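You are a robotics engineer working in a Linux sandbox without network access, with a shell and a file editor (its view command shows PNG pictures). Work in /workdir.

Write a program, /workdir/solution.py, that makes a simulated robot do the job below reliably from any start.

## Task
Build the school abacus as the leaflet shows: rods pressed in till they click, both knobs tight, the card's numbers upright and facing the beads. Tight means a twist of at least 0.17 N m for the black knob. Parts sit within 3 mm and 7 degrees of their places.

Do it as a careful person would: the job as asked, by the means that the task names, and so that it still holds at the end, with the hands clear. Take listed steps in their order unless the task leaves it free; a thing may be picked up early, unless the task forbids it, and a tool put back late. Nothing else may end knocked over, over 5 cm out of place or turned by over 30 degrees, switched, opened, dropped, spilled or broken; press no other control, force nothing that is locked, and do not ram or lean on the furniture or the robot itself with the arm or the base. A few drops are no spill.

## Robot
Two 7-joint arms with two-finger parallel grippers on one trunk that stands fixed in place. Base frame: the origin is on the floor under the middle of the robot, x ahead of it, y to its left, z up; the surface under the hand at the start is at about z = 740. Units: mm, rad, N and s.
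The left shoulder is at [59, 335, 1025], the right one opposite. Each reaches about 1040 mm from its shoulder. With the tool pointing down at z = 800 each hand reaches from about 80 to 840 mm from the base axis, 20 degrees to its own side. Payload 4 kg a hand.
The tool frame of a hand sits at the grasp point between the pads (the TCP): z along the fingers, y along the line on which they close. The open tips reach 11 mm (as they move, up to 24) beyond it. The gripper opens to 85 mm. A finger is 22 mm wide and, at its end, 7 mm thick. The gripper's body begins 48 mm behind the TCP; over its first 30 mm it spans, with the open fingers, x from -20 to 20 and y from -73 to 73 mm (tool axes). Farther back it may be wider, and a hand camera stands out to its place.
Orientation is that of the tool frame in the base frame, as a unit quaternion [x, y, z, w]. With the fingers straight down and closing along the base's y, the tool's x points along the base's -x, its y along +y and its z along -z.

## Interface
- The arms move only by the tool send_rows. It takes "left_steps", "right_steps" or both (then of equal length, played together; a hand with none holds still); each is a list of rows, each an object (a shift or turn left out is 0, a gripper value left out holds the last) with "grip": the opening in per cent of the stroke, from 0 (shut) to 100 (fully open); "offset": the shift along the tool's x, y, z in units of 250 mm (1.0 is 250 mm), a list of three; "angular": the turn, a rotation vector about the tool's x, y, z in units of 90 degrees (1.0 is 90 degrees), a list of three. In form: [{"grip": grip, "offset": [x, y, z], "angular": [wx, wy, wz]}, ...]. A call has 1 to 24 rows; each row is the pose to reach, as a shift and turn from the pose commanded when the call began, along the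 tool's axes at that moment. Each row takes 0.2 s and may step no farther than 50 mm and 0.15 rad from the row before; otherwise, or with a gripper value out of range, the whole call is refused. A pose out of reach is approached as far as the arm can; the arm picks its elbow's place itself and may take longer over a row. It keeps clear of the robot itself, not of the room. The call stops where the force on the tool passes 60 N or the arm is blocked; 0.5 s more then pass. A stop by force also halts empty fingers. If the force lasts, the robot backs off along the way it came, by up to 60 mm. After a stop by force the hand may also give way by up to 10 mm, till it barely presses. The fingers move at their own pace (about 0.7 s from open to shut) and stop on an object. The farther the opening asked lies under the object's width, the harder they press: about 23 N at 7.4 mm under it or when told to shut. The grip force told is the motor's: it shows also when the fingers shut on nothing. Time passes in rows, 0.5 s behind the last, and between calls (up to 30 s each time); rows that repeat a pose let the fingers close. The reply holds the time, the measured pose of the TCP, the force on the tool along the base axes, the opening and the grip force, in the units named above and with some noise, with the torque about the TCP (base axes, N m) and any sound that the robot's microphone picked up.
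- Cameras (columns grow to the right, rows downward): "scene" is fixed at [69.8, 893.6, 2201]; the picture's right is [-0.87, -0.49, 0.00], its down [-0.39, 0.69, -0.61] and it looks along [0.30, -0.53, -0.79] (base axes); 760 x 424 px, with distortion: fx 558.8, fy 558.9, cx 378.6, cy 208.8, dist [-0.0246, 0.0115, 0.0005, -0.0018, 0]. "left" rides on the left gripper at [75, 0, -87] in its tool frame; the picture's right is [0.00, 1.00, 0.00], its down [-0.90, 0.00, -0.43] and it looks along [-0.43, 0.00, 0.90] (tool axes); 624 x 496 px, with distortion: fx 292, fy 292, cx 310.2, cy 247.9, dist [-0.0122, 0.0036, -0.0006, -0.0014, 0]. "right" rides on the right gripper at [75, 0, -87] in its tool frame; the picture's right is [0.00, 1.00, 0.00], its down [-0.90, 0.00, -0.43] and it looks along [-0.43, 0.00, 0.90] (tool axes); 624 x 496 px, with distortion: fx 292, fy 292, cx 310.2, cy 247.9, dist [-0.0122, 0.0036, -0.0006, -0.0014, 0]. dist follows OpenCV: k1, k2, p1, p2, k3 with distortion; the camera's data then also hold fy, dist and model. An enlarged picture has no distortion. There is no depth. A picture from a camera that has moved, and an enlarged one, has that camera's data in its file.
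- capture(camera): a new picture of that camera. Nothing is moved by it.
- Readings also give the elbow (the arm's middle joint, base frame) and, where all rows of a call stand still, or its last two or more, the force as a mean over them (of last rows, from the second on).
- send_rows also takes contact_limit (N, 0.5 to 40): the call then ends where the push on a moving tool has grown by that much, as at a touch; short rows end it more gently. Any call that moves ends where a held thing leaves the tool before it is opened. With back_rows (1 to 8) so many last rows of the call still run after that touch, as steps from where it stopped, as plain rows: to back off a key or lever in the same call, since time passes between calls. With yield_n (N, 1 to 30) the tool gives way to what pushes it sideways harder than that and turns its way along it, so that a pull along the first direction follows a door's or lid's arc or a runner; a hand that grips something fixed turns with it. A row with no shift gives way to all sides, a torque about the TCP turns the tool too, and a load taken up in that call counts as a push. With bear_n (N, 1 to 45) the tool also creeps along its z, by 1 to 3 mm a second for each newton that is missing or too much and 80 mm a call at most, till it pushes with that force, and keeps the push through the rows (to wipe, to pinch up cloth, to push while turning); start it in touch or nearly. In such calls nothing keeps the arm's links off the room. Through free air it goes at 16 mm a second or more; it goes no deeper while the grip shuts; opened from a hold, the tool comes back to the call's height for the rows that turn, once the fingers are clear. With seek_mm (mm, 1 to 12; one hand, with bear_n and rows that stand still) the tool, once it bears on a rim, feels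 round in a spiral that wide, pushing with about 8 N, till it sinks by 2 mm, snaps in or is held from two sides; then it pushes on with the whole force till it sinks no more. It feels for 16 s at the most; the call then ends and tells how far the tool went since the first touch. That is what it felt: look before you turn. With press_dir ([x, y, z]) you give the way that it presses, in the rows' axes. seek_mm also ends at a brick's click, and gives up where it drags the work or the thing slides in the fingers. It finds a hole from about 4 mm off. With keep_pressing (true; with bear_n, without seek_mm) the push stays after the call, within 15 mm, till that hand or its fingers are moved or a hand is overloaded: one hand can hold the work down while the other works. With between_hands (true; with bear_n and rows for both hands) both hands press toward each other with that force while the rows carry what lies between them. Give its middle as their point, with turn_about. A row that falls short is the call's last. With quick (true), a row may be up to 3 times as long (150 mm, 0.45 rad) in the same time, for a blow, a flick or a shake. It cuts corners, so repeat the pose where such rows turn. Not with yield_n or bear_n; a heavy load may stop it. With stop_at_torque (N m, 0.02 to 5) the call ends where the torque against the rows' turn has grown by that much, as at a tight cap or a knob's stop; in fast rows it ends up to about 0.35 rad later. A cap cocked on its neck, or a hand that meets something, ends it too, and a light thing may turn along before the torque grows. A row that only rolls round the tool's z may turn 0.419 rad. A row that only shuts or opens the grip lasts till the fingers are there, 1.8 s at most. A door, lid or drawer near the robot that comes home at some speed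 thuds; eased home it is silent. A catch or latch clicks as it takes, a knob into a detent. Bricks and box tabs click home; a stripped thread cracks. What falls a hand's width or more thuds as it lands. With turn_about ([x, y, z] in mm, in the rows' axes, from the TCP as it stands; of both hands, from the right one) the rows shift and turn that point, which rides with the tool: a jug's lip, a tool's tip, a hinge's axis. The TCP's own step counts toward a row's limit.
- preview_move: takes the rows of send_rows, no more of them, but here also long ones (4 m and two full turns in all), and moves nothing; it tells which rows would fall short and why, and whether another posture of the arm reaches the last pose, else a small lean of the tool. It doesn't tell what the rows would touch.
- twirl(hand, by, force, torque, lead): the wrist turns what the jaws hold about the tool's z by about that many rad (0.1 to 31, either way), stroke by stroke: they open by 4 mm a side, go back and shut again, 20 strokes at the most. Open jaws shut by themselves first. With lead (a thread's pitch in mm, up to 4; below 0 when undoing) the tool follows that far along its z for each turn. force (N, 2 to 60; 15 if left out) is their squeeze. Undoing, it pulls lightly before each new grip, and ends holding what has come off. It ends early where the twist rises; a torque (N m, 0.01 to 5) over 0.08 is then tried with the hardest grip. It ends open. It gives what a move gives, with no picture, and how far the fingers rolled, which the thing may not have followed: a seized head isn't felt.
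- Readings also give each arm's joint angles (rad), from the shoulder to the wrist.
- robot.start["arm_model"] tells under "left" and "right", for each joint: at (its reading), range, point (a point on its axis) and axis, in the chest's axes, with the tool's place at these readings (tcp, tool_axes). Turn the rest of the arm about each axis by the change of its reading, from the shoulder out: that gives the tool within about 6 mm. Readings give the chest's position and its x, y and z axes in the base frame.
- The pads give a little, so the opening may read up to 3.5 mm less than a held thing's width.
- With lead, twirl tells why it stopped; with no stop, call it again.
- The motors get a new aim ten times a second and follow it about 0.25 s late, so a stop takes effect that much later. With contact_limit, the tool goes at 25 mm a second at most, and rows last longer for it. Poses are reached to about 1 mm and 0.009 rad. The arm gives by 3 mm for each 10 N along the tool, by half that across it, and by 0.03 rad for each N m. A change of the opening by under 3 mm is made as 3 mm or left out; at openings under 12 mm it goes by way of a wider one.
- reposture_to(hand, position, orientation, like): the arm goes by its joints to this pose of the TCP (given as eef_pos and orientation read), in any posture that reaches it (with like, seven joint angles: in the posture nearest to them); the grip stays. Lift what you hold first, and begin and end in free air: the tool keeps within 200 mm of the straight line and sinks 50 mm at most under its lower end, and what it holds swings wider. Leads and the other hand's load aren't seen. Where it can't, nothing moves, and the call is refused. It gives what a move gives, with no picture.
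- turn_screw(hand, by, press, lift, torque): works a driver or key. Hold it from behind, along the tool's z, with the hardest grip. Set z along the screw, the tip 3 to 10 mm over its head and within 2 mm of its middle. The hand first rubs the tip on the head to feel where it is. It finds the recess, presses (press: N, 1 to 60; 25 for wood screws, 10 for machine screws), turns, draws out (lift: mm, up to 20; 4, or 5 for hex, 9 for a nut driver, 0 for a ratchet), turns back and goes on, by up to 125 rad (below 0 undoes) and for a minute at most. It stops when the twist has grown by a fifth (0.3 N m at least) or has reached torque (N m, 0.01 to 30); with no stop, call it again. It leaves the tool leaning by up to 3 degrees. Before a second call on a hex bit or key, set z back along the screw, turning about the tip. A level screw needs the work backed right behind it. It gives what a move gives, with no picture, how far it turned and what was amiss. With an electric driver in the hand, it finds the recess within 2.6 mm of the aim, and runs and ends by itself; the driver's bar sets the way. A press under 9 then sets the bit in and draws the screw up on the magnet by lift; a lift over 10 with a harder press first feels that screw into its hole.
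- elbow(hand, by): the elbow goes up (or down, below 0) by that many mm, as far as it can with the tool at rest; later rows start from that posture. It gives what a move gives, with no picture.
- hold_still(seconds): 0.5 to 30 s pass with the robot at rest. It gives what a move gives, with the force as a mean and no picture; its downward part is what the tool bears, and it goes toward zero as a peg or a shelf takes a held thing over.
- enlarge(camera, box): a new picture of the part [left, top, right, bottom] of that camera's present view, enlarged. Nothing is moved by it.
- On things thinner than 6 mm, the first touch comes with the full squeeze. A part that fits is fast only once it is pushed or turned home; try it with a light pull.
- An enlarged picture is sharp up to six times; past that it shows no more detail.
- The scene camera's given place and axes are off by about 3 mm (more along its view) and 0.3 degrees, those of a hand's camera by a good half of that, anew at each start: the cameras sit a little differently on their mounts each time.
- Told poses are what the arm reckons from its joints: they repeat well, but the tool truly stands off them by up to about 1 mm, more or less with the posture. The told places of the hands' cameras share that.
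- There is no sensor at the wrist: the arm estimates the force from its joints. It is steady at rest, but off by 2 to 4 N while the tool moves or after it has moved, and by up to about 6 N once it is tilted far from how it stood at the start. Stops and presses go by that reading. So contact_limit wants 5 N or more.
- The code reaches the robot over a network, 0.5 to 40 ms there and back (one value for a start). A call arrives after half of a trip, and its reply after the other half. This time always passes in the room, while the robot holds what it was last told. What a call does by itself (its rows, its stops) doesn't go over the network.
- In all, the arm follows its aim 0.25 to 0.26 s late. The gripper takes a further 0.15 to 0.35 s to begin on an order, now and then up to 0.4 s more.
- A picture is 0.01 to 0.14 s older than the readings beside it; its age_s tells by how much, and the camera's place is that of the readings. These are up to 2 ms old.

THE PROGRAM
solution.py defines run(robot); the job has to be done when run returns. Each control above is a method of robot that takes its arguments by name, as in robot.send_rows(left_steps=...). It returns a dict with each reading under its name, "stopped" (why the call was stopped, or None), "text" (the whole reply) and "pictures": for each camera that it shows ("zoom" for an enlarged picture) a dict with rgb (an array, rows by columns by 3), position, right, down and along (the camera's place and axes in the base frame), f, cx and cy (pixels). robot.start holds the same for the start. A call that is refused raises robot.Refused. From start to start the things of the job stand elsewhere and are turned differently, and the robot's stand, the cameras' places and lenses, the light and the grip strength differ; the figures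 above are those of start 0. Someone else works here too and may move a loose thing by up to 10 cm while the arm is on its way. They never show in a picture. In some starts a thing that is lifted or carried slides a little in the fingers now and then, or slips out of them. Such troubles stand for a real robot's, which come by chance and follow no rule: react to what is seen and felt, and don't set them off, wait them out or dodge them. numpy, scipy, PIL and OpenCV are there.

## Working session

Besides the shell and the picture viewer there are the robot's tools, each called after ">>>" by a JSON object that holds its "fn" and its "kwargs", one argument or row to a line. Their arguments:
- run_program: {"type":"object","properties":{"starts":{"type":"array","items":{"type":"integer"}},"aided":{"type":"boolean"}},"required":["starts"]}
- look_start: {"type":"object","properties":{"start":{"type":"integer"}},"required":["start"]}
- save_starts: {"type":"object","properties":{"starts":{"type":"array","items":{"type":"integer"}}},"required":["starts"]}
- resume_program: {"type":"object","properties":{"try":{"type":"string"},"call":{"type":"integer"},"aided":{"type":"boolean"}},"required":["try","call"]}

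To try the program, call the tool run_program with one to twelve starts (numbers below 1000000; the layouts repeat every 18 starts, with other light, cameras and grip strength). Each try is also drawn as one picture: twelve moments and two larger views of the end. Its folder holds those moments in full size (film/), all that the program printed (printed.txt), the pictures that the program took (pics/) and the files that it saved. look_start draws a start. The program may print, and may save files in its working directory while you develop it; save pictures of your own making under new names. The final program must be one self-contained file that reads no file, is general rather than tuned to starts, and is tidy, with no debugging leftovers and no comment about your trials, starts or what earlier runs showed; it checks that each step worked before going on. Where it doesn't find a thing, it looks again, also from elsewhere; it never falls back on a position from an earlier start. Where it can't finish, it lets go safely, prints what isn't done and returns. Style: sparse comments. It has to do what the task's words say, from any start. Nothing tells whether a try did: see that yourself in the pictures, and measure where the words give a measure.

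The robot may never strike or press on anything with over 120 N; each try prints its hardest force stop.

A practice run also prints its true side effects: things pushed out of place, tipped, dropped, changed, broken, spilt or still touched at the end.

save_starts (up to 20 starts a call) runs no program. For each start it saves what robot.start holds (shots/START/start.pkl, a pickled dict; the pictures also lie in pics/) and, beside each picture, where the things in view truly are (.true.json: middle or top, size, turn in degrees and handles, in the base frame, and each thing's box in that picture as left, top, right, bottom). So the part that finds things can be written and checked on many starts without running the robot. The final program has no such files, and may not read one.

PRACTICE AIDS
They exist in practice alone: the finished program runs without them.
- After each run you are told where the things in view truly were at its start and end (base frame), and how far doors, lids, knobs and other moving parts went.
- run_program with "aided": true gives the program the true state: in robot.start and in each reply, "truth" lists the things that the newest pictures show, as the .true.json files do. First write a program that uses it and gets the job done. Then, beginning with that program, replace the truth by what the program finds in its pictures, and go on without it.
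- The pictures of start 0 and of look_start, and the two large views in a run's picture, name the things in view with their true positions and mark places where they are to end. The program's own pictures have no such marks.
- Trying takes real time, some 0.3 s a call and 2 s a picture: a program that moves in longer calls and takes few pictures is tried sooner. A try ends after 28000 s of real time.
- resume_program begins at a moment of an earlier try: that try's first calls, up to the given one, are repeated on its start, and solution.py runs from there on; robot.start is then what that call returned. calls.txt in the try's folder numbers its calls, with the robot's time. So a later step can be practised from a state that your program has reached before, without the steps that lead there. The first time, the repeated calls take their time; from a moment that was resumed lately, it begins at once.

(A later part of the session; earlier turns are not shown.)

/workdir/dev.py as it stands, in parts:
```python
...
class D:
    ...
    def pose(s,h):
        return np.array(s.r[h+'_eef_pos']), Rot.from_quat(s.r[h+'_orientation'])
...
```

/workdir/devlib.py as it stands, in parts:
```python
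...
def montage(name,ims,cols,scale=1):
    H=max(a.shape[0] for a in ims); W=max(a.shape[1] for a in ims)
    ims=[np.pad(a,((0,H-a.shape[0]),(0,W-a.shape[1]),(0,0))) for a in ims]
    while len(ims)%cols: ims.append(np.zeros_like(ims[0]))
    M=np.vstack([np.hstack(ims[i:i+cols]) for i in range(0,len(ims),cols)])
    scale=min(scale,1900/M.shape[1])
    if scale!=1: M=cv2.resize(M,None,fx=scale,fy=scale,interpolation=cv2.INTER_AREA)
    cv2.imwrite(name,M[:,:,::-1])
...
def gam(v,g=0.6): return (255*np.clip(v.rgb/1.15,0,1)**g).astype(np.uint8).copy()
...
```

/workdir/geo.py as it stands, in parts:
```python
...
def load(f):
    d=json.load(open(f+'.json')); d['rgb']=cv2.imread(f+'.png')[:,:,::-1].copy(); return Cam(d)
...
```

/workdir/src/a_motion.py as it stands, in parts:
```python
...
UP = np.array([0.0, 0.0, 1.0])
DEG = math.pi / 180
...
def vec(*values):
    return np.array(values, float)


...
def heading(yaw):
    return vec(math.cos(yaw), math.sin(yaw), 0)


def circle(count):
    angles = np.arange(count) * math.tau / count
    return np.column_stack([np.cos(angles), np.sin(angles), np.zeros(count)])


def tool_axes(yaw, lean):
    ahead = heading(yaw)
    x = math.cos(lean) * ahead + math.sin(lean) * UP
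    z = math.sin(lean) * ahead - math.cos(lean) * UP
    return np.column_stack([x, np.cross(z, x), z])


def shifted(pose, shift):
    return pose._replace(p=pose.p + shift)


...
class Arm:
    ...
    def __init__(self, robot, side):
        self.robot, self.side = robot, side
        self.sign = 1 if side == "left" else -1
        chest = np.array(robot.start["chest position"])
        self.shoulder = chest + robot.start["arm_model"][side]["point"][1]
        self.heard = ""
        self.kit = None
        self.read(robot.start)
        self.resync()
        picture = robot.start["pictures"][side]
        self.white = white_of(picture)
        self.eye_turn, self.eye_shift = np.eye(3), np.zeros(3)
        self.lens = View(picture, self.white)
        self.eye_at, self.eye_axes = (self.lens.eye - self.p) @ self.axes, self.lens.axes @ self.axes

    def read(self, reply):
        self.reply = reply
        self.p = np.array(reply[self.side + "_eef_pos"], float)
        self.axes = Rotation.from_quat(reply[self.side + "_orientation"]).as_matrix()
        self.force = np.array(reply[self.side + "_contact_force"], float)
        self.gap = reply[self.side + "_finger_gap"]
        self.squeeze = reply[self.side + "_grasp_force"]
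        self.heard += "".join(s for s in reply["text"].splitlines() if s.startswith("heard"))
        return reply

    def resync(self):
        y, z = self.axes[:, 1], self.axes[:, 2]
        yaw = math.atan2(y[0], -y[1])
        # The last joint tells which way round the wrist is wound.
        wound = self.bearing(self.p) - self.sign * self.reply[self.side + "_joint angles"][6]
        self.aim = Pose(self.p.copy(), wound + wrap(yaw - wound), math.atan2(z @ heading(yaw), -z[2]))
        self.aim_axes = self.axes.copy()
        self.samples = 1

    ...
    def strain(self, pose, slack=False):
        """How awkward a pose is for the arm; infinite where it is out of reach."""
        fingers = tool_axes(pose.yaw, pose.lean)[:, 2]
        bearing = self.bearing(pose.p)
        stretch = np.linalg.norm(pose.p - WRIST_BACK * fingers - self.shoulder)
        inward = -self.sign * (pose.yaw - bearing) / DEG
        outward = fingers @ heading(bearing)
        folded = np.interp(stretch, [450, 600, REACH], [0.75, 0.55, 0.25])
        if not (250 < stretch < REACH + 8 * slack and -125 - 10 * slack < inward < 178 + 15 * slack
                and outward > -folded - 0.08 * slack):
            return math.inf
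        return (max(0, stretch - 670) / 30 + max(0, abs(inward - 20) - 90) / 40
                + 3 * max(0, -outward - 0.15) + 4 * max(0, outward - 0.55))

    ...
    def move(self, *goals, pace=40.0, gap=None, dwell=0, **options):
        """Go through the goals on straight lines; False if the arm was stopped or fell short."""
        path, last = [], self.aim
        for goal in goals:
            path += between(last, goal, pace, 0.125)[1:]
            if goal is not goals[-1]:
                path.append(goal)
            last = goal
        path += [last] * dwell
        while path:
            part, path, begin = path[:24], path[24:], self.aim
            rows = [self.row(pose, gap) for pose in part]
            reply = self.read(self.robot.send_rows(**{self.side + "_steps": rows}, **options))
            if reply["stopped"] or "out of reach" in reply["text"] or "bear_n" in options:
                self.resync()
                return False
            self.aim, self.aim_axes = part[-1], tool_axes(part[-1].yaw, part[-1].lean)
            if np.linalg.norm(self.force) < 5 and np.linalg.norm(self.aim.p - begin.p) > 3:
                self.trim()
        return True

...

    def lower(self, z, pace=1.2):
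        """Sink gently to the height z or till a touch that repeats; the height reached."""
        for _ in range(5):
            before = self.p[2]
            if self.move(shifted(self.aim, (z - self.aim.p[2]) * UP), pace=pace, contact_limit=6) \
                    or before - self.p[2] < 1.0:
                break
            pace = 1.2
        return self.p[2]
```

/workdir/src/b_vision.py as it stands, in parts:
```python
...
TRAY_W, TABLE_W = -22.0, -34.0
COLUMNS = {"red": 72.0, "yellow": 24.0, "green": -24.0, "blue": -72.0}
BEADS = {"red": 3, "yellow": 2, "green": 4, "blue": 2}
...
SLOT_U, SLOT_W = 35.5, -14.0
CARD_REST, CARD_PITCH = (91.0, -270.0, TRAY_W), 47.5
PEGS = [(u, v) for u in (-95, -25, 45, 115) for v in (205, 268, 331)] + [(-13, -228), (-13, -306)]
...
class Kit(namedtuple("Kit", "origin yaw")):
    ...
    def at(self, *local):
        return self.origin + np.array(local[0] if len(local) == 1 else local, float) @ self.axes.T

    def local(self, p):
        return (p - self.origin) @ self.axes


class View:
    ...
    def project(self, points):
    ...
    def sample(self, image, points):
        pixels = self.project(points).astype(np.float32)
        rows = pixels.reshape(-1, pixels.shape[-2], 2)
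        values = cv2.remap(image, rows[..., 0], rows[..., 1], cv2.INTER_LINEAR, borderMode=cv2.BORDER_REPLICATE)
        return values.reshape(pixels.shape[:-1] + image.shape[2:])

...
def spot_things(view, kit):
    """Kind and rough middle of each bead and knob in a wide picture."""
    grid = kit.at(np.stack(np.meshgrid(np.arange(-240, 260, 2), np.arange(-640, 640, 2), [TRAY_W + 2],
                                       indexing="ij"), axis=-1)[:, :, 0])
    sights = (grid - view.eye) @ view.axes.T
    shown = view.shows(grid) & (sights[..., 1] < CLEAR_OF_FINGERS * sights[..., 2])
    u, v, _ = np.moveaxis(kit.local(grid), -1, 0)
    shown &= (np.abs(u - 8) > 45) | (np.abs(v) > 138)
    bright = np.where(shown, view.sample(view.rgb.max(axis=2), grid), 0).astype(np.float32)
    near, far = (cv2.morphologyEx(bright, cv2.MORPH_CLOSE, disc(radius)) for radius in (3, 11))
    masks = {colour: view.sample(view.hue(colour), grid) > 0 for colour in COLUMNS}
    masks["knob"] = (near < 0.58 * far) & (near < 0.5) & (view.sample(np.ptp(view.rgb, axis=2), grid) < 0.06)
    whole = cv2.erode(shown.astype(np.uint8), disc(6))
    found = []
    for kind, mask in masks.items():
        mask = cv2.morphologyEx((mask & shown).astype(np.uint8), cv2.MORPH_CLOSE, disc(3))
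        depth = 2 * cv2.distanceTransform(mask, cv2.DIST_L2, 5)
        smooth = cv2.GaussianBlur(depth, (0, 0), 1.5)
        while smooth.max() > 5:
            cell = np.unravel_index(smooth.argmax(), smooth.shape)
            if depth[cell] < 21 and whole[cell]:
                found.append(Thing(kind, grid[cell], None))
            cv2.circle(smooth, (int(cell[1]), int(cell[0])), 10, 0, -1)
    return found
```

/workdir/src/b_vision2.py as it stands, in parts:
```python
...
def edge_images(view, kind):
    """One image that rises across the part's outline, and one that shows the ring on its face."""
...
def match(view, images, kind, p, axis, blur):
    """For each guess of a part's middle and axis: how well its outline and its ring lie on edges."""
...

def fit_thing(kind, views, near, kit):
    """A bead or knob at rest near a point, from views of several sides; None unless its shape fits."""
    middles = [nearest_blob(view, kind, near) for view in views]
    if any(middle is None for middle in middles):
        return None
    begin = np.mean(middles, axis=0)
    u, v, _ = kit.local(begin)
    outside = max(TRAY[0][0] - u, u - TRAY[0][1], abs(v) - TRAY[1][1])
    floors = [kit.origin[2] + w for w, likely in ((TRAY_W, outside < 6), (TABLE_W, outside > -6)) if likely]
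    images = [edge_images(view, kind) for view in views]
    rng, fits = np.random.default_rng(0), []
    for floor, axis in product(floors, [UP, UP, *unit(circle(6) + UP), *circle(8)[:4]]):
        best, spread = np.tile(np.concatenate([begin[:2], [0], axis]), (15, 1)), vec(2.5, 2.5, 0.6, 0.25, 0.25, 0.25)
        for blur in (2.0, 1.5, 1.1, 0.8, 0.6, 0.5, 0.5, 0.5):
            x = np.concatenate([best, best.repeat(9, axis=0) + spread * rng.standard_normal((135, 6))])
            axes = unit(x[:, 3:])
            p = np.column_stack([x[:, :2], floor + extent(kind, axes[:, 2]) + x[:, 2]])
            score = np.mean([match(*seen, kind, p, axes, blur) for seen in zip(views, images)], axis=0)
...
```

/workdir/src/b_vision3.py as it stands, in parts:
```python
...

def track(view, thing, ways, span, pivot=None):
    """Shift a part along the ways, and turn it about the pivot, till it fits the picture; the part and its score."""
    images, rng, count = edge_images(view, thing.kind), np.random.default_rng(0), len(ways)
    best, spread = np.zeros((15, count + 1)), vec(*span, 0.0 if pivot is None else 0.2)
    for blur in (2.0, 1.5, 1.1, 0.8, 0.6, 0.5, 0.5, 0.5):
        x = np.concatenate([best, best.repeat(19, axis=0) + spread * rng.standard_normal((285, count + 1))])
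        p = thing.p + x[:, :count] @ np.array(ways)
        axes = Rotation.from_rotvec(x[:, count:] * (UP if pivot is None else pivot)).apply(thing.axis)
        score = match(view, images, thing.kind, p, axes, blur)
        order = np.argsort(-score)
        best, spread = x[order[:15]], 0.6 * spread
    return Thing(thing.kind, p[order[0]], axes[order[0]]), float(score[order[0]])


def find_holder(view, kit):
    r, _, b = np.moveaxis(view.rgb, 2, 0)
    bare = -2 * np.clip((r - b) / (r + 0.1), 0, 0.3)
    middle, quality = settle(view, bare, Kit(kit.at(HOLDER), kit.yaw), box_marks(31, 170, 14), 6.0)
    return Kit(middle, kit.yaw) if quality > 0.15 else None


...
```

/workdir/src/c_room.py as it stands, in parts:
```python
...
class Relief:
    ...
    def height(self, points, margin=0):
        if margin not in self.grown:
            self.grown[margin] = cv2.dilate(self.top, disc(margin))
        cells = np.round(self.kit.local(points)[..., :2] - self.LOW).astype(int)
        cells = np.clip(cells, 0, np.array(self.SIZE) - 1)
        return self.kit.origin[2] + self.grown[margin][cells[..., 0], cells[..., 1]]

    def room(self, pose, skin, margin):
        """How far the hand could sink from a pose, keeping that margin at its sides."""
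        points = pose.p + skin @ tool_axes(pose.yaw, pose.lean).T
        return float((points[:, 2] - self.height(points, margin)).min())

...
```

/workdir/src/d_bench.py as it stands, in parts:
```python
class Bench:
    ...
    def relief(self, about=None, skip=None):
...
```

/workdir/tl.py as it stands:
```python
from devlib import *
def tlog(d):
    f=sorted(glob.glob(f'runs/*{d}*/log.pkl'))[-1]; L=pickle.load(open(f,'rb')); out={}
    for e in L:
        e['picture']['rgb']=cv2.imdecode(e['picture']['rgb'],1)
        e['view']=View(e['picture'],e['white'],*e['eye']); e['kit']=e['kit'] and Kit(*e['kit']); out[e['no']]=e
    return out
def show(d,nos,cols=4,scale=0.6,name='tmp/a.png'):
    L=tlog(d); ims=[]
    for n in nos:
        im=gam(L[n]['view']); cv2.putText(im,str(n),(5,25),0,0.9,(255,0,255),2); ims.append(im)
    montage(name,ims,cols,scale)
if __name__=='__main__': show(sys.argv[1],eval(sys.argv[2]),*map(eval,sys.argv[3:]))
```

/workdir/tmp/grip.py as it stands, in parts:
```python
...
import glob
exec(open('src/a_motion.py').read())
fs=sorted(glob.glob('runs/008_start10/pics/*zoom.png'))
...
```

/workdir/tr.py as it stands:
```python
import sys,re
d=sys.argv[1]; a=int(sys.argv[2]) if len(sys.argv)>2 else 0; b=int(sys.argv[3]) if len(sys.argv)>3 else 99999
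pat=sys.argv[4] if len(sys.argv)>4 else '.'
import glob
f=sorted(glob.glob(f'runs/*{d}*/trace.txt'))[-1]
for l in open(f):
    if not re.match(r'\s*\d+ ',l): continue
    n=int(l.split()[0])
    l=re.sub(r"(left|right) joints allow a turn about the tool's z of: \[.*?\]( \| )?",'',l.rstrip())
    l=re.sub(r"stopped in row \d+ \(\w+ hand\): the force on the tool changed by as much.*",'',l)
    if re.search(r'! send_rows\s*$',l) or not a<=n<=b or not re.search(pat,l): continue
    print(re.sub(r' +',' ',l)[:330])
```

View /workdir/tmp/a.png

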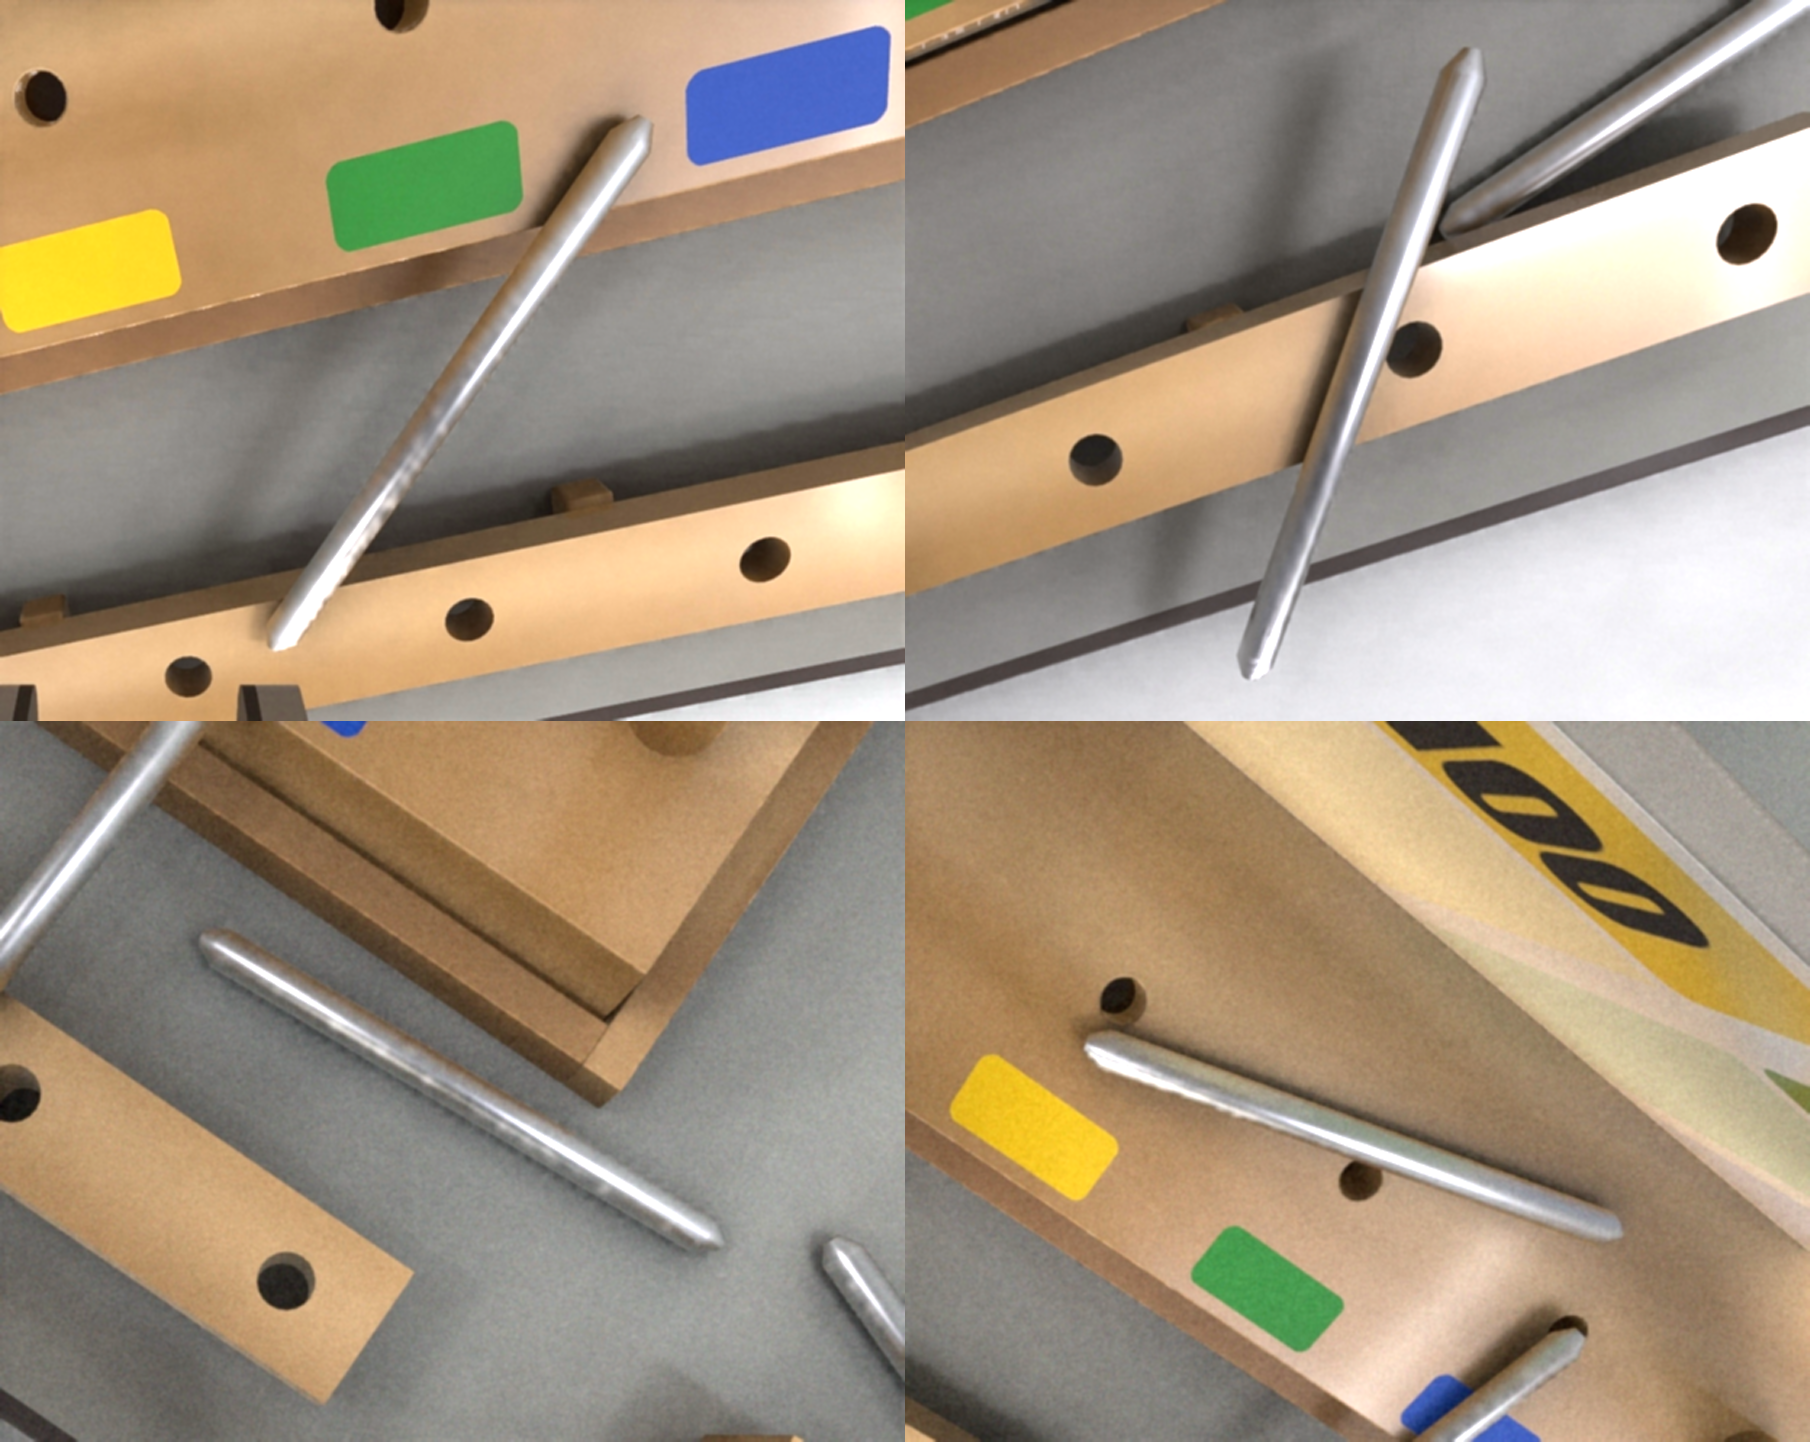

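```bash
cd /workdir && cat > solution.py <<'E'
import numpy as np, math
from scipy.spatial.transform import Rotation
def run(robot):
    def show(tag,r):
        print(tag,np.round(r['right_eef_pos']),np.round(r['right_joint angles'],2),r['right_elbow'],'|',' | '.join(l for l in r['text'].split('\n') if l and not l.startswith(('left_','right_','chest','time_s')))[:400], r['time_s'])
    r=robot.hold_still(seconds=0.5); show('at',r)
    print('left',np.round(r['left_eef_pos']),np.round(r['left_joint angles'],2),r['left_elbow'])
    for by in (100,300):
        try: r=robot.elbow(hand='right',by=by); show('elbow',r)
        except robot.Refused as e: print('refused',e)
    p=np.array(r['right_eef_pos']); q=r['right_orientation']; R=Rotation.from_quat(q).as_matrix()
    b=math.atan2(p[1]+335,p[0]-59); yaw=math.atan2(R[0,1],-R[1,1])
    for like in ([b,0.4,0,1.5,0,1.2,yaw-b],):
        try: r=robot.reposture_to(hand='right',position=(p+(0,0,30)).tolist(),orientation=q,like=like); show('repost %s'%np.round(like,2),r)
        except robot.Refused as e: print('refused',e)
    for by in (-100,300):
        try: r=robot.elbow(hand='right',by=by); show('elbow',r)
        except robot.Refused as e: print('refused',e)
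E
```

```text
(no output)
```

>>> {"fn": "resume_program", "kwargs": {
  "try": "016_start21",
  "call": 166
}}

```text
start 21: the program ran to its end; ended at 364 s after 6 calls; force stops 0; side effects: none; picture: runs/019_start21/film.png
truly, at the start (base frame, mm): red bead middle [710.0, 96.0, 759.0], turned -39.0 degrees; red bead middle [799.0, 235.0, 747.0], turned -123.0 degrees; red bead middle [461.0, 163.0, 753.0], turned 77.0 degrees; yellow bead middle [631.0, 155.0, 759.0], turned -88.0 degrees; yellow bead middle [640.0, 294.0, 759.0], turned -170.0 degrees; green bead middle [770.0, 298.0, 747.0], turned -101.0 degrees; green bead middle [678.0, 246.0, 759.0], turned 87.0 degrees; green bead middle [524.0, 290.0, 759.0], turned 143.0 degrees; green bead middle [477.0, 394.0, 747.0], turned 162.0 degrees; blue bead middle [601.0, 384.0, 747.0], turned 59.0 degrees; blue bead middle [694.0, 302.0, 759.0], turned 17.0 degrees; top rail middle [510.0, -10.0, 765.0], turned -90.0 degrees; number card middle [693.0, -280.0, 814.0], turned -90.0 degrees; steel rod middle [517.0, -211.0, 798.0], turned -90.0 degrees; steel rod middle [517.0, -257.0, 798.0], turned -90.0 degrees; steel rod middle [517.0, -304.0, 798.0], turned -90.0 degrees
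truly, at the end (base frame, mm): red bead middle [602.0, 62.0, 781.0], turned -41.0 degrees; red bead middle [602.0, 63.0, 795.0], turned 158.0 degrees; red bead middle [602.0, 62.0, 809.0], turned 112.0 degrees; yellow bead middle [631.0, 155.0, 759.0], turned -88.0 degrees; yellow bead middle [640.0, 294.0, 759.0], turned -170.0 degrees; green bead middle [770.0, 298.0, 747.0], turned -101.0 degrees; green bead middle [678.0, 246.0, 759.0], turned 87.0 degrees; green bead middle [524.0, 290.0, 759.0], turned 143.0 degrees; green bead middle [477.0, 394.0, 747.0], turned 162.0 degrees; blue bead middle [601.0, 384.0, 747.0], turned 59.0 degrees; blue bead middle [694.0, 302.0, 759.0], turned 17.0 degrees; top rail middle [510.0, -10.0, 765.0], turned -90.0 degrees; number card middle [695.0, -280.0, 814.0], turned -90.0 degrees; steel rod middle [602.0, 62.0, 806.0], turned -90.0 degrees; steel rod middle [602.0, 14.0, 806.0], turned -90.0 degrees; steel rod middle [602.0, -34.0, 806.0], turned -92.0 degrees
at [ 404. -423. 1019.] [-0.98  1.21 -2.18  1.77 -2.11 -2.05  3.06] [265.9, -662.9, 1180.0] |  341.0
left [ 379.  525. 1050.] [-0.84  0.18 -0.35  1.66  0.06  1.31  1.53] [106.1, 389.8, 1438.9]
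elbow [ 404. -423. 1019.] [-0.98  1.21 -2.18  1.77 -2.11 -2.05  3.06] [265.9, -662.9, 1180.0] | right hand out of reach, approached as far as the arm can: row 1 341.8
elbow [ 404. -423. 1019.] [-0.98  1.21 -2.18  1.77 -2.11 -2.05  3.06] [265.9, -662.9, 1180.0] | right hand out of reach, approached as far as the arm can: row 1 342.7
repost [-0.25  0.4   0.    1.5   0.    1.2   1.21] [ 405. -423. 1049.] [-0.54  0.14 -0.31  1.71  0.04  1.3   1.17] [104.9, -363.9, 1442.0] |  357.0
elbow [ 404. -423. 1048.] [-1.24  0.72 -1.75  1.69  0.7   1.59  0.41] [137.1, -590.0, 1347.1] |  360.6
elbow [ 404. -423. 1049.] [-0.8   0.17 -0.62  1.7   0.1   1.3   1.11] [102.0, -381.9, 1440.0] | right hand out of reach, approached as far as the arm can: row 1 363.6
```

```bash
cd /workdir && cp -r src old/src_016 && python3 - <<'E'
import re
def sub(f,a,b,n=1):
    s=open(f).read(); assert s.count(a)>=1,(f,a); 
    if n==1: assert s.count(a)==1,(f,a,s.count(a))
    open(f,'w').write(s.replace(a,b))
f='src/a_motion.py'
sub(f,'''        self.kit = None
        self.read(robot.start)''','''        self.kit = None
        self.shunned = []
        self.read(robot.start)''')
sub(f,'''        self.squeeze = reply[self.side + "_grasp_force"]
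''','''        self.joints = reply[self.side + "_joint angles"]
        self.fell_short = "out of reach" in reply["text"]
''')
sub(f,'''self.sign * self.reply[self.side + "_joint angles"][6]''','''self.sign * self.joints[6]''')
sub(f,'''        return (max(0, stretch - 670) / 30 + max(0, abs(inward - 20) - 90) / 40
                + 3 * max(0, -outward - 0.15) + 4 * max(0, outward - 0.55))''','''        failures = sum(abs(pose.yaw - other.yaw) + 3 * abs(pose.lean - other.lean) < 0.45
                       and np.linalg.norm(pose.p - other.p) < 50 for other in self.shunned)
        return (max(0, stretch - 670) / 30 + max(0, abs(inward - 20) - 90) / 40
                + 3 * max(0, -outward - 0.15) + 4 * max(0, outward - 0.55) + 5 * failures)''')
sub(f,'''            if reply["stopped"] or "out of reach" in reply["text"] or "bear_n" in options:''','''            if reply["stopped"] or self.fell_short:''')
s=open(f).read()
s=s[:s.index('    def lower(self')]+'''    def lower(self, z, pace=2.0):
        """Sink gently to the height z or till a touch that repeats; the height reached."""
        for _ in range(12):
            before = self.p[2]
            if self.move(shifted(self.aim, (z - self.aim.p[2]) * UP), pace=pace, contact_limit=6) \\
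                    or before - self.p[2] < 1.0 or "left the tool" in self.reply["text"]:
                break
            pace = 1.2
        return self.p[2]

    def twirl(self, by, **options):
        """Turn a knob on its thread; how far the fingers rolled, and whether the twist stopped them."""
        reply = self.read(self.robot.twirl(hand=self.side, by=by, lead=math.copysign(PITCH, by), **options))
        self.resync()
        return abs(reply["fingers rolled"]), "twist at the wrist rose" in reply["text"]

    def reposture(self, p):
        """By the joints to p, with the elbow up and the wrist unwound."""
        bearing = self.bearing(p)
        orientation = Rotation.from_matrix(tool_axes(bearing, 0.0)).as_quat()
        self.read(self.robot.reposture_to(hand=self.side, position=p.tolist(), orientation=orientation.tolist(),
                                          like=[-self.sign * bearing, 0.4, 0, 1.5, 0, 1.2, 0]))
        self.resync()
'''
open(f,'w').write(s)
E
grep -n "fingers rolled" -r runs/016_start19/*.txt | head -3; python3 - <<'E'
import pickle
s=pickle.load(open('/workdir/shots/0/start.pkl','rb')); print(s.keys())
E
```

```text
runs/016_start19/trace.txt:503: 361   712     ! twirl fingers rolled: 15.533 | strokes: 6
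runs/016_start19/trace.txt:505: 363   787     ! twirl fingers rolled: 15.708 | strokes: 6
runs/016_start19/trace.txt:507: 365   838     ! twirl fingers rolled: 6.493 | strokes: 5 | stopped: the twist at the wrist rose to the torque asked for
dict_keys(['stopped', 'text', 'time_s', 'left_eef_pos', 'left_orientation', 'left_contact_force', 'left_moment', 'left_finger_gap', 'left_grasp_force', 'left_joint angles', 'left_elbow', 'right_eef_pos', 'right_orientation', 'right_contact_force', 'right_moment', 'right_finger_gap', 'right_grasp_force', 'right_joint angles', 'right_elbow', 'chest position', 'chest axes', 'pictures', 'arm_model'])
```

```bash
cd /workdir && cat > ed.py <<'E'
def sub(f,a,b,n=1):
    s=open(f).read(); assert s.count(a)==n,(f,a,s.count(a))
    open(f,'w').write(s.replace(a,b))
def cut(f,a,b,new):
    """replace from the start of a up to (not including) b; b None = to the end"""
    s=open(f).read(); assert s.count(a)==1,(f,a,s.count(a)); i=s.index(a); j=len(s) if b is None else s.index(b,i+1)
    open(f,'w').write(s[:i]+new+s[j:])
E
python3 - <<'E'
from ed import *
f='src/a_motion.py'
sub(f,'''how far the fingers rolled, and whether the twist stopped them."""''','''True if the twist stopped it."""''')
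sub(f,'''return abs(reply["fingers rolled"]), "twist''','''return "twist''')
f='src/b_vision.py'
sub(f,'''CARD_REST, CARD_PITCH = (91.0, -270.0, TRAY_W), 47.5''','''CARD_REST, CARD_PITCH, FIELDS_W = (88.7, -270.0, TRAY_W), 47.5, 112.7
KNOB_TOP_W, PITCH = 99.0, 1.0
FLOORS = (TABLE_W, TRAY_W, -10.0, -4.0, 0.0, 4.0)''')
sub(f,'''    u, v, _ = np.moveaxis(kit.local(grid), -1, 0)
    shown &= (np.abs(u - 8) > 45) | (np.abs(v) > 138)
''','')
f='src/b_vision2.py'
sub(f,'''def fit_thing(kind, views, near, kit):''','''def fit_thing(kind, views, near, relief):''')
cut(f,'''    u, v, _ = kit.local(begin)''','''    images = [edge''','''    floors = relief.floors(begin) or [relief.kit.origin[2] + TRAY_W]
''')
f='src/c_room.py'
sub(f,'''    def room(self''','''    def floors(self, p):
        """The heights on which a part near p may lie."""
        around = self.height(p + 7 * circle(12)) - self.kit.origin[2]
        return [self.kit.origin[2] + w for w in FLOORS if (np.abs(around - w) < 0.01).any()]

    def room(self''')
f='src/b_vision3.py'
cut(f,'def track(','def find_holder','''def track(view, thing):
    """Shift a part on its level till it fits the picture; its middle and its score."""
    images, rng = edge_images(view, thing.kind), np.random.default_rng(0)
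    best, spread = np.tile(thing.p, (15, 1)), vec(2, 2, 0)
    for blur in (2.0, 1.5, 1.1, 0.8, 0.6, 0.5, 0.5, 0.5):
        p = np.concatenate([best, best.repeat(19, axis=0) + spread * rng.standard_normal((285, 3))])
        score = match(view, images, thing.kind, p, np.tile(thing.axis, (len(p), 1)), blur)
        best, spread = p[np.argsort(-score)[:15]], 0.6 * spread
    return best[0], float(score.max())


def count_beads(view, kit, colour):
    """How many beads sit on a rod: the far side of each one's top shows over those under it."""
    foot, hue = kit.at(0, COLUMNS[colour], 0), view.hue(colour)
    away = math.atan2(*(foot - view.eye)[1::-1])
    ring = np.array([radius * heading(away + side * turn * DEG)
                     for radius in (7, 8.5, 10) for side in (-1, 1) for turn in (35, 45, 55)])
    shares = [(view.sample(hue, foot + 14 * (k + 1) * UP + ring) > 0).mean() for k in range(BEADS[colour])]
    return next((k for k, share in enumerate(shares) if share < 0.4), len(shares))


''')
E
cat > t_cnt.py <<'E'
from tl import *
ims=[]
for d in ('016_start18','016_start19','016_start21','016_start23'):
    L=tlog(d)
    for n,e in L.items():
        tr=[x for x in e['notes'] if x[0]=='track' and len(x[1][2])==1]
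        if not tr: continue
        colour,p,_=tr[0][1][1]; kit=e['kit']; v=e['view']; k=round((kit.local(p)[2]+7)/14)
        foot=kit.at(0,COLUMNS[colour],0); hue=v.hue(colour); away=math.atan2(*(foot-v.eye)[1::-1])
        ring=np.array([r*heading(away+s*t*DEG) for r in (7,8.5,10) for s in (-1,1) for t in (35,45,55)])
        sh=[round(float((v.sample(hue,foot+14*(j+1)*UP+ring)>0).mean()),2) for j in range(5)]
        e_=v.eye-foot
        print(d,n,colour,k,count_beads(v,kit,colour),sh,'tilt %.0f'%(math.atan2(np.linalg.norm(e_[:2]),e_[2]-14*k)/DEG))
        im=gam(v)
        for j in (k-1,k):
            for x,y in v.project(foot+14*(j+1)*UP+ring): cv2.circle(im,(int(x),int(y)),1,(255,0,255) if j==k else (0,0,0),-1)
        ims.append(im)
montage('tmp/a.png',ims[::2][:12],4,0.75)
E
python3 t_cnt.py
```

```text
016_start18 110 red 1 2 [1.0, 0.5, 0.0, 0.0, 0.0] tilt 15
016_start19 120 red 1 1 [1.0, 0.39, 0.0, 0.0, 0.0] tilt 15
016_start19 140 red 2 3 [0.94, 0.94, 0.94, 0.33, 0.0] tilt 9
016_start19 162 red 3 3 [0.94, 0.89, 0.89, 0.78, 0.11] tilt 10
016_start19 182 yellow 1 1 [1.0, 0.0, 0.0, 0.0, 0.0] tilt 24
016_start19 202 yellow 2 2 [0.94, 1.0, 0.0, 0.0, 0.0] tilt 27
016_start19 222 green 1 1 [1.0, 0.11, 0.0, 0.0, 0.0] tilt 22
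016_start19 242 green 2 2 [1.0, 1.0, 0.0, 0.0, 0.0] tilt 23
016_start19 262 green 3 3 [1.0, 1.0, 1.0, 0.0, 0.0] tilt 22
016_start19 282 green 4 4 [1.0, 0.94, 1.0, 0.94, 0.06] tilt 19
016_start19 302 blue 1 2 [1.0, 0.94, 0.28, 0.0, 0.0] tilt 8
016_start19 325 blue 2 2 [0.94, 0.94, 0.83, 0.28, 0.0] tilt 7
016_start21 109 red 1 1 [1.0, 0.0, 0.0, 0.0, 0.0] tilt 28
016_start21 129 red 2 3 [0.94, 0.94, 0.94, 0.28, 0.0] tilt 9
016_start21 165 red 3 3 [0.89, 0.94, 0.94, 1.0, 0.33] tilt 8
```

View /workdir/tmp/a.png

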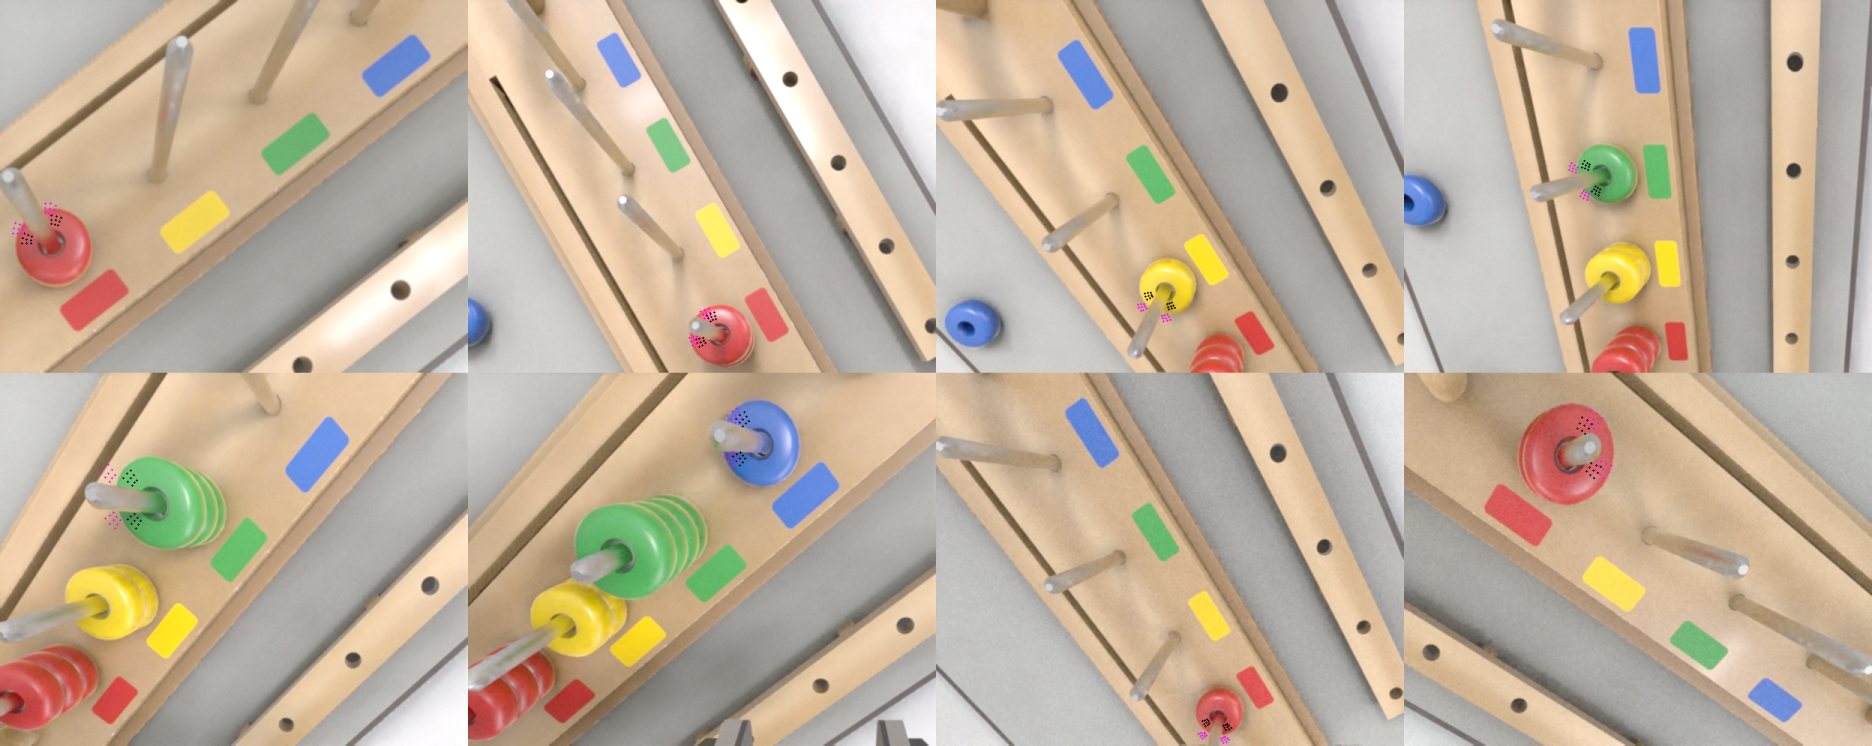

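```bash
cd /workdir && python3 tr.py 016_start19 0 999 "orient =|calibrate =" | cut -c1-100; python3 tr.py 016_start19 100 345 "lower =" | cut -c1-100 | head -24
```

```text
 10 16 calibrate = left [ 3.7 -0.7 -1. ] [601.72 -60.31 774.07] -0.08
 23 38 calibrate = right [-0.1 -0.1 1.8] [602.19 -60.84 774.04] 0.07
 40 73 orient = right pic40 [602.14 -60.85 774.04] 0.07
 51 96 orient = right pic51 [602.2 -60.71 774.04] 0.07
 63 121 orient = right pic63 [602.18 -60.73 774.04] 0.07
 75 148 orient = right pic75 [602.28 -60.78 774.04] 0.09
 94 187 orient = left pic94 [602.09 -60.18 774.07] -0.05
 120 232 orient = left pic120 [601.59 -60.19 774.07] -0.05
 140 269 orient = left pic140 [601.73 -60.67 774.07] -0.12
 162 306 orient = left pic162 [601.75 -60.19 774.07] -0.08
 182 339 orient = left pic182 [601.88 -60.28 774.07] -0.08
 202 375 orient = left pic202 [601.76 -60.24 774.07] -0.11
 222 414 orient = left pic222 [602. -60.28 774.07] -0.08
 242 447 orient = left pic242 [601.85 -60.31 774.07] -0.07
 262 481 orient = left pic262 [601.72 -60.34 774.07] -0.10
 282 514 orient = left pic282 [602.23 -60.14 774.07] -0.07
 302 550 orient = left pic302 [601.97 -60.27 774.07] -0.10
 309 567 orient = right pic309 [602.14 -60.88 774.04] 0.02
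 325 594 orient = right pic325 [602.1 -60.83 774.04] 0.01
 346 629 orient = right pic346 [601.83 -60.55 774.04] 0.03
 390 885 orient = left pic390 [601.35 -60.89 774.07] 0.04
 414 1102 orient = right pic414 [601.51 -61.67 774.04] 0.03
 114 223 lower = (-0.3 72.3 85.2) z859.3 (asked 859.4) F[ 0.7 -1.5 0.6] gap25.6
 115 226 lower = (0.0 72.7 34.0) z808.1 (asked 808.1) F[ 0.7 -0.8 0.2] gap25.6
 134 261 lower = (-1.2 69.2 86.6) z860.7 (asked 860.9) F[-0.4 -2.3 0.1] gap27.5
 135 264 lower = (-1.7 68.8 41.8) z815.9 (asked 816.2) F[ 0.3 -1.8 0.4] gap27.5
 156 299 lower = (0.3 72.6 84.6) z858.7 (asked 859.4) F[ 0. -1.7 0.2] gap25.9
 157 301 lower = (0.3 72.5 54.1) z828.2 (asked 828.7) F[0.5 0. 0.9] gap25.9
 176 332 lower = (-0.5 24.4 84.9) z859.0 (asked 859.4) F[ 0.2 -1.1 0.1] gap27.5
 177 335 lower = (0.1 24.5 34.2) z808.3 (asked 808.1) F[ 0.2 -1.8 -0.4] gap27.5
 196 368 lower = (-0.5 21.4 85.3) z859.4 (asked 859.4) F[-0.2 -1.2 0.8] gap25.6
 197 371 lower = (-0.6 21.1 40.1) z814.2 (asked 814.7) F[-0.5 -0.1 0.7] gap25.6
 216 406 lower = (0.1 -24.3 85.8) z859.9 (asked 859.4) F[ 0.4 -0.6 0.2] gap27.5
 217 409 lower = (0.4 -23.6 33.7) z807.8 (asked 808.1) F[-0.2 -0.9 0.4] gap27.5
 236 441 lower = (0.3 -24.1 84.5) z858.6 (asked 859.4) F[-0.1 -1. 0.9] gap25.9
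 237 444 lower = (-0.3 -24.0 39.7) z813.8 (asked 814.7) F[-0.3 -0.2 0.5] gap25.9
 256 475 lower = (-2.0 -21.8 87.0) z861.1 (asked 860.9) F[ 2.1 -0.6 1.5] gap25.9
 257 477 lower = (-2.0 -22.0 55.7) z829.8 (asked 830.2) F[ 1.2 -0.8 0.7] gap25.9
 276 509 lower = (-3.4 -23.6 86.6) z860.7 (asked 860.9) F[-0.1 -0.5 0.2] gap27.2
 277 510 lower = (-3.5 -23.6 69.7) z843.8 (asked 844.2) F[-0.3 -1. 0.2] gap26.9
 296 542 lower = (-1.5 -69.2 86.6) z860.7 (asked 860.9) F[-0.8 0.2 1.1] gap25.6
 297 545 lower = (-1.9 -69.0 33.1) z807.2 (asked 807.6) F[-0.8 -0.8 0.4] gap25.6
 319 586 lower = (-1.0 -75.0 86.7) z860.7 (asked 860.9) F[-0.7 -0.6 1.1] gap25.6
 320 589 lower = (-1.1 -74.8 41.7) z815.7 (asked 816.2) F[-0.2 -0.3 2. ] gap25.6
 336 612 lower = (0.2 -0.4 92.8) z866.8 (asked 864.0) F[-1.6 -0.2 5.4] gap22.1
```

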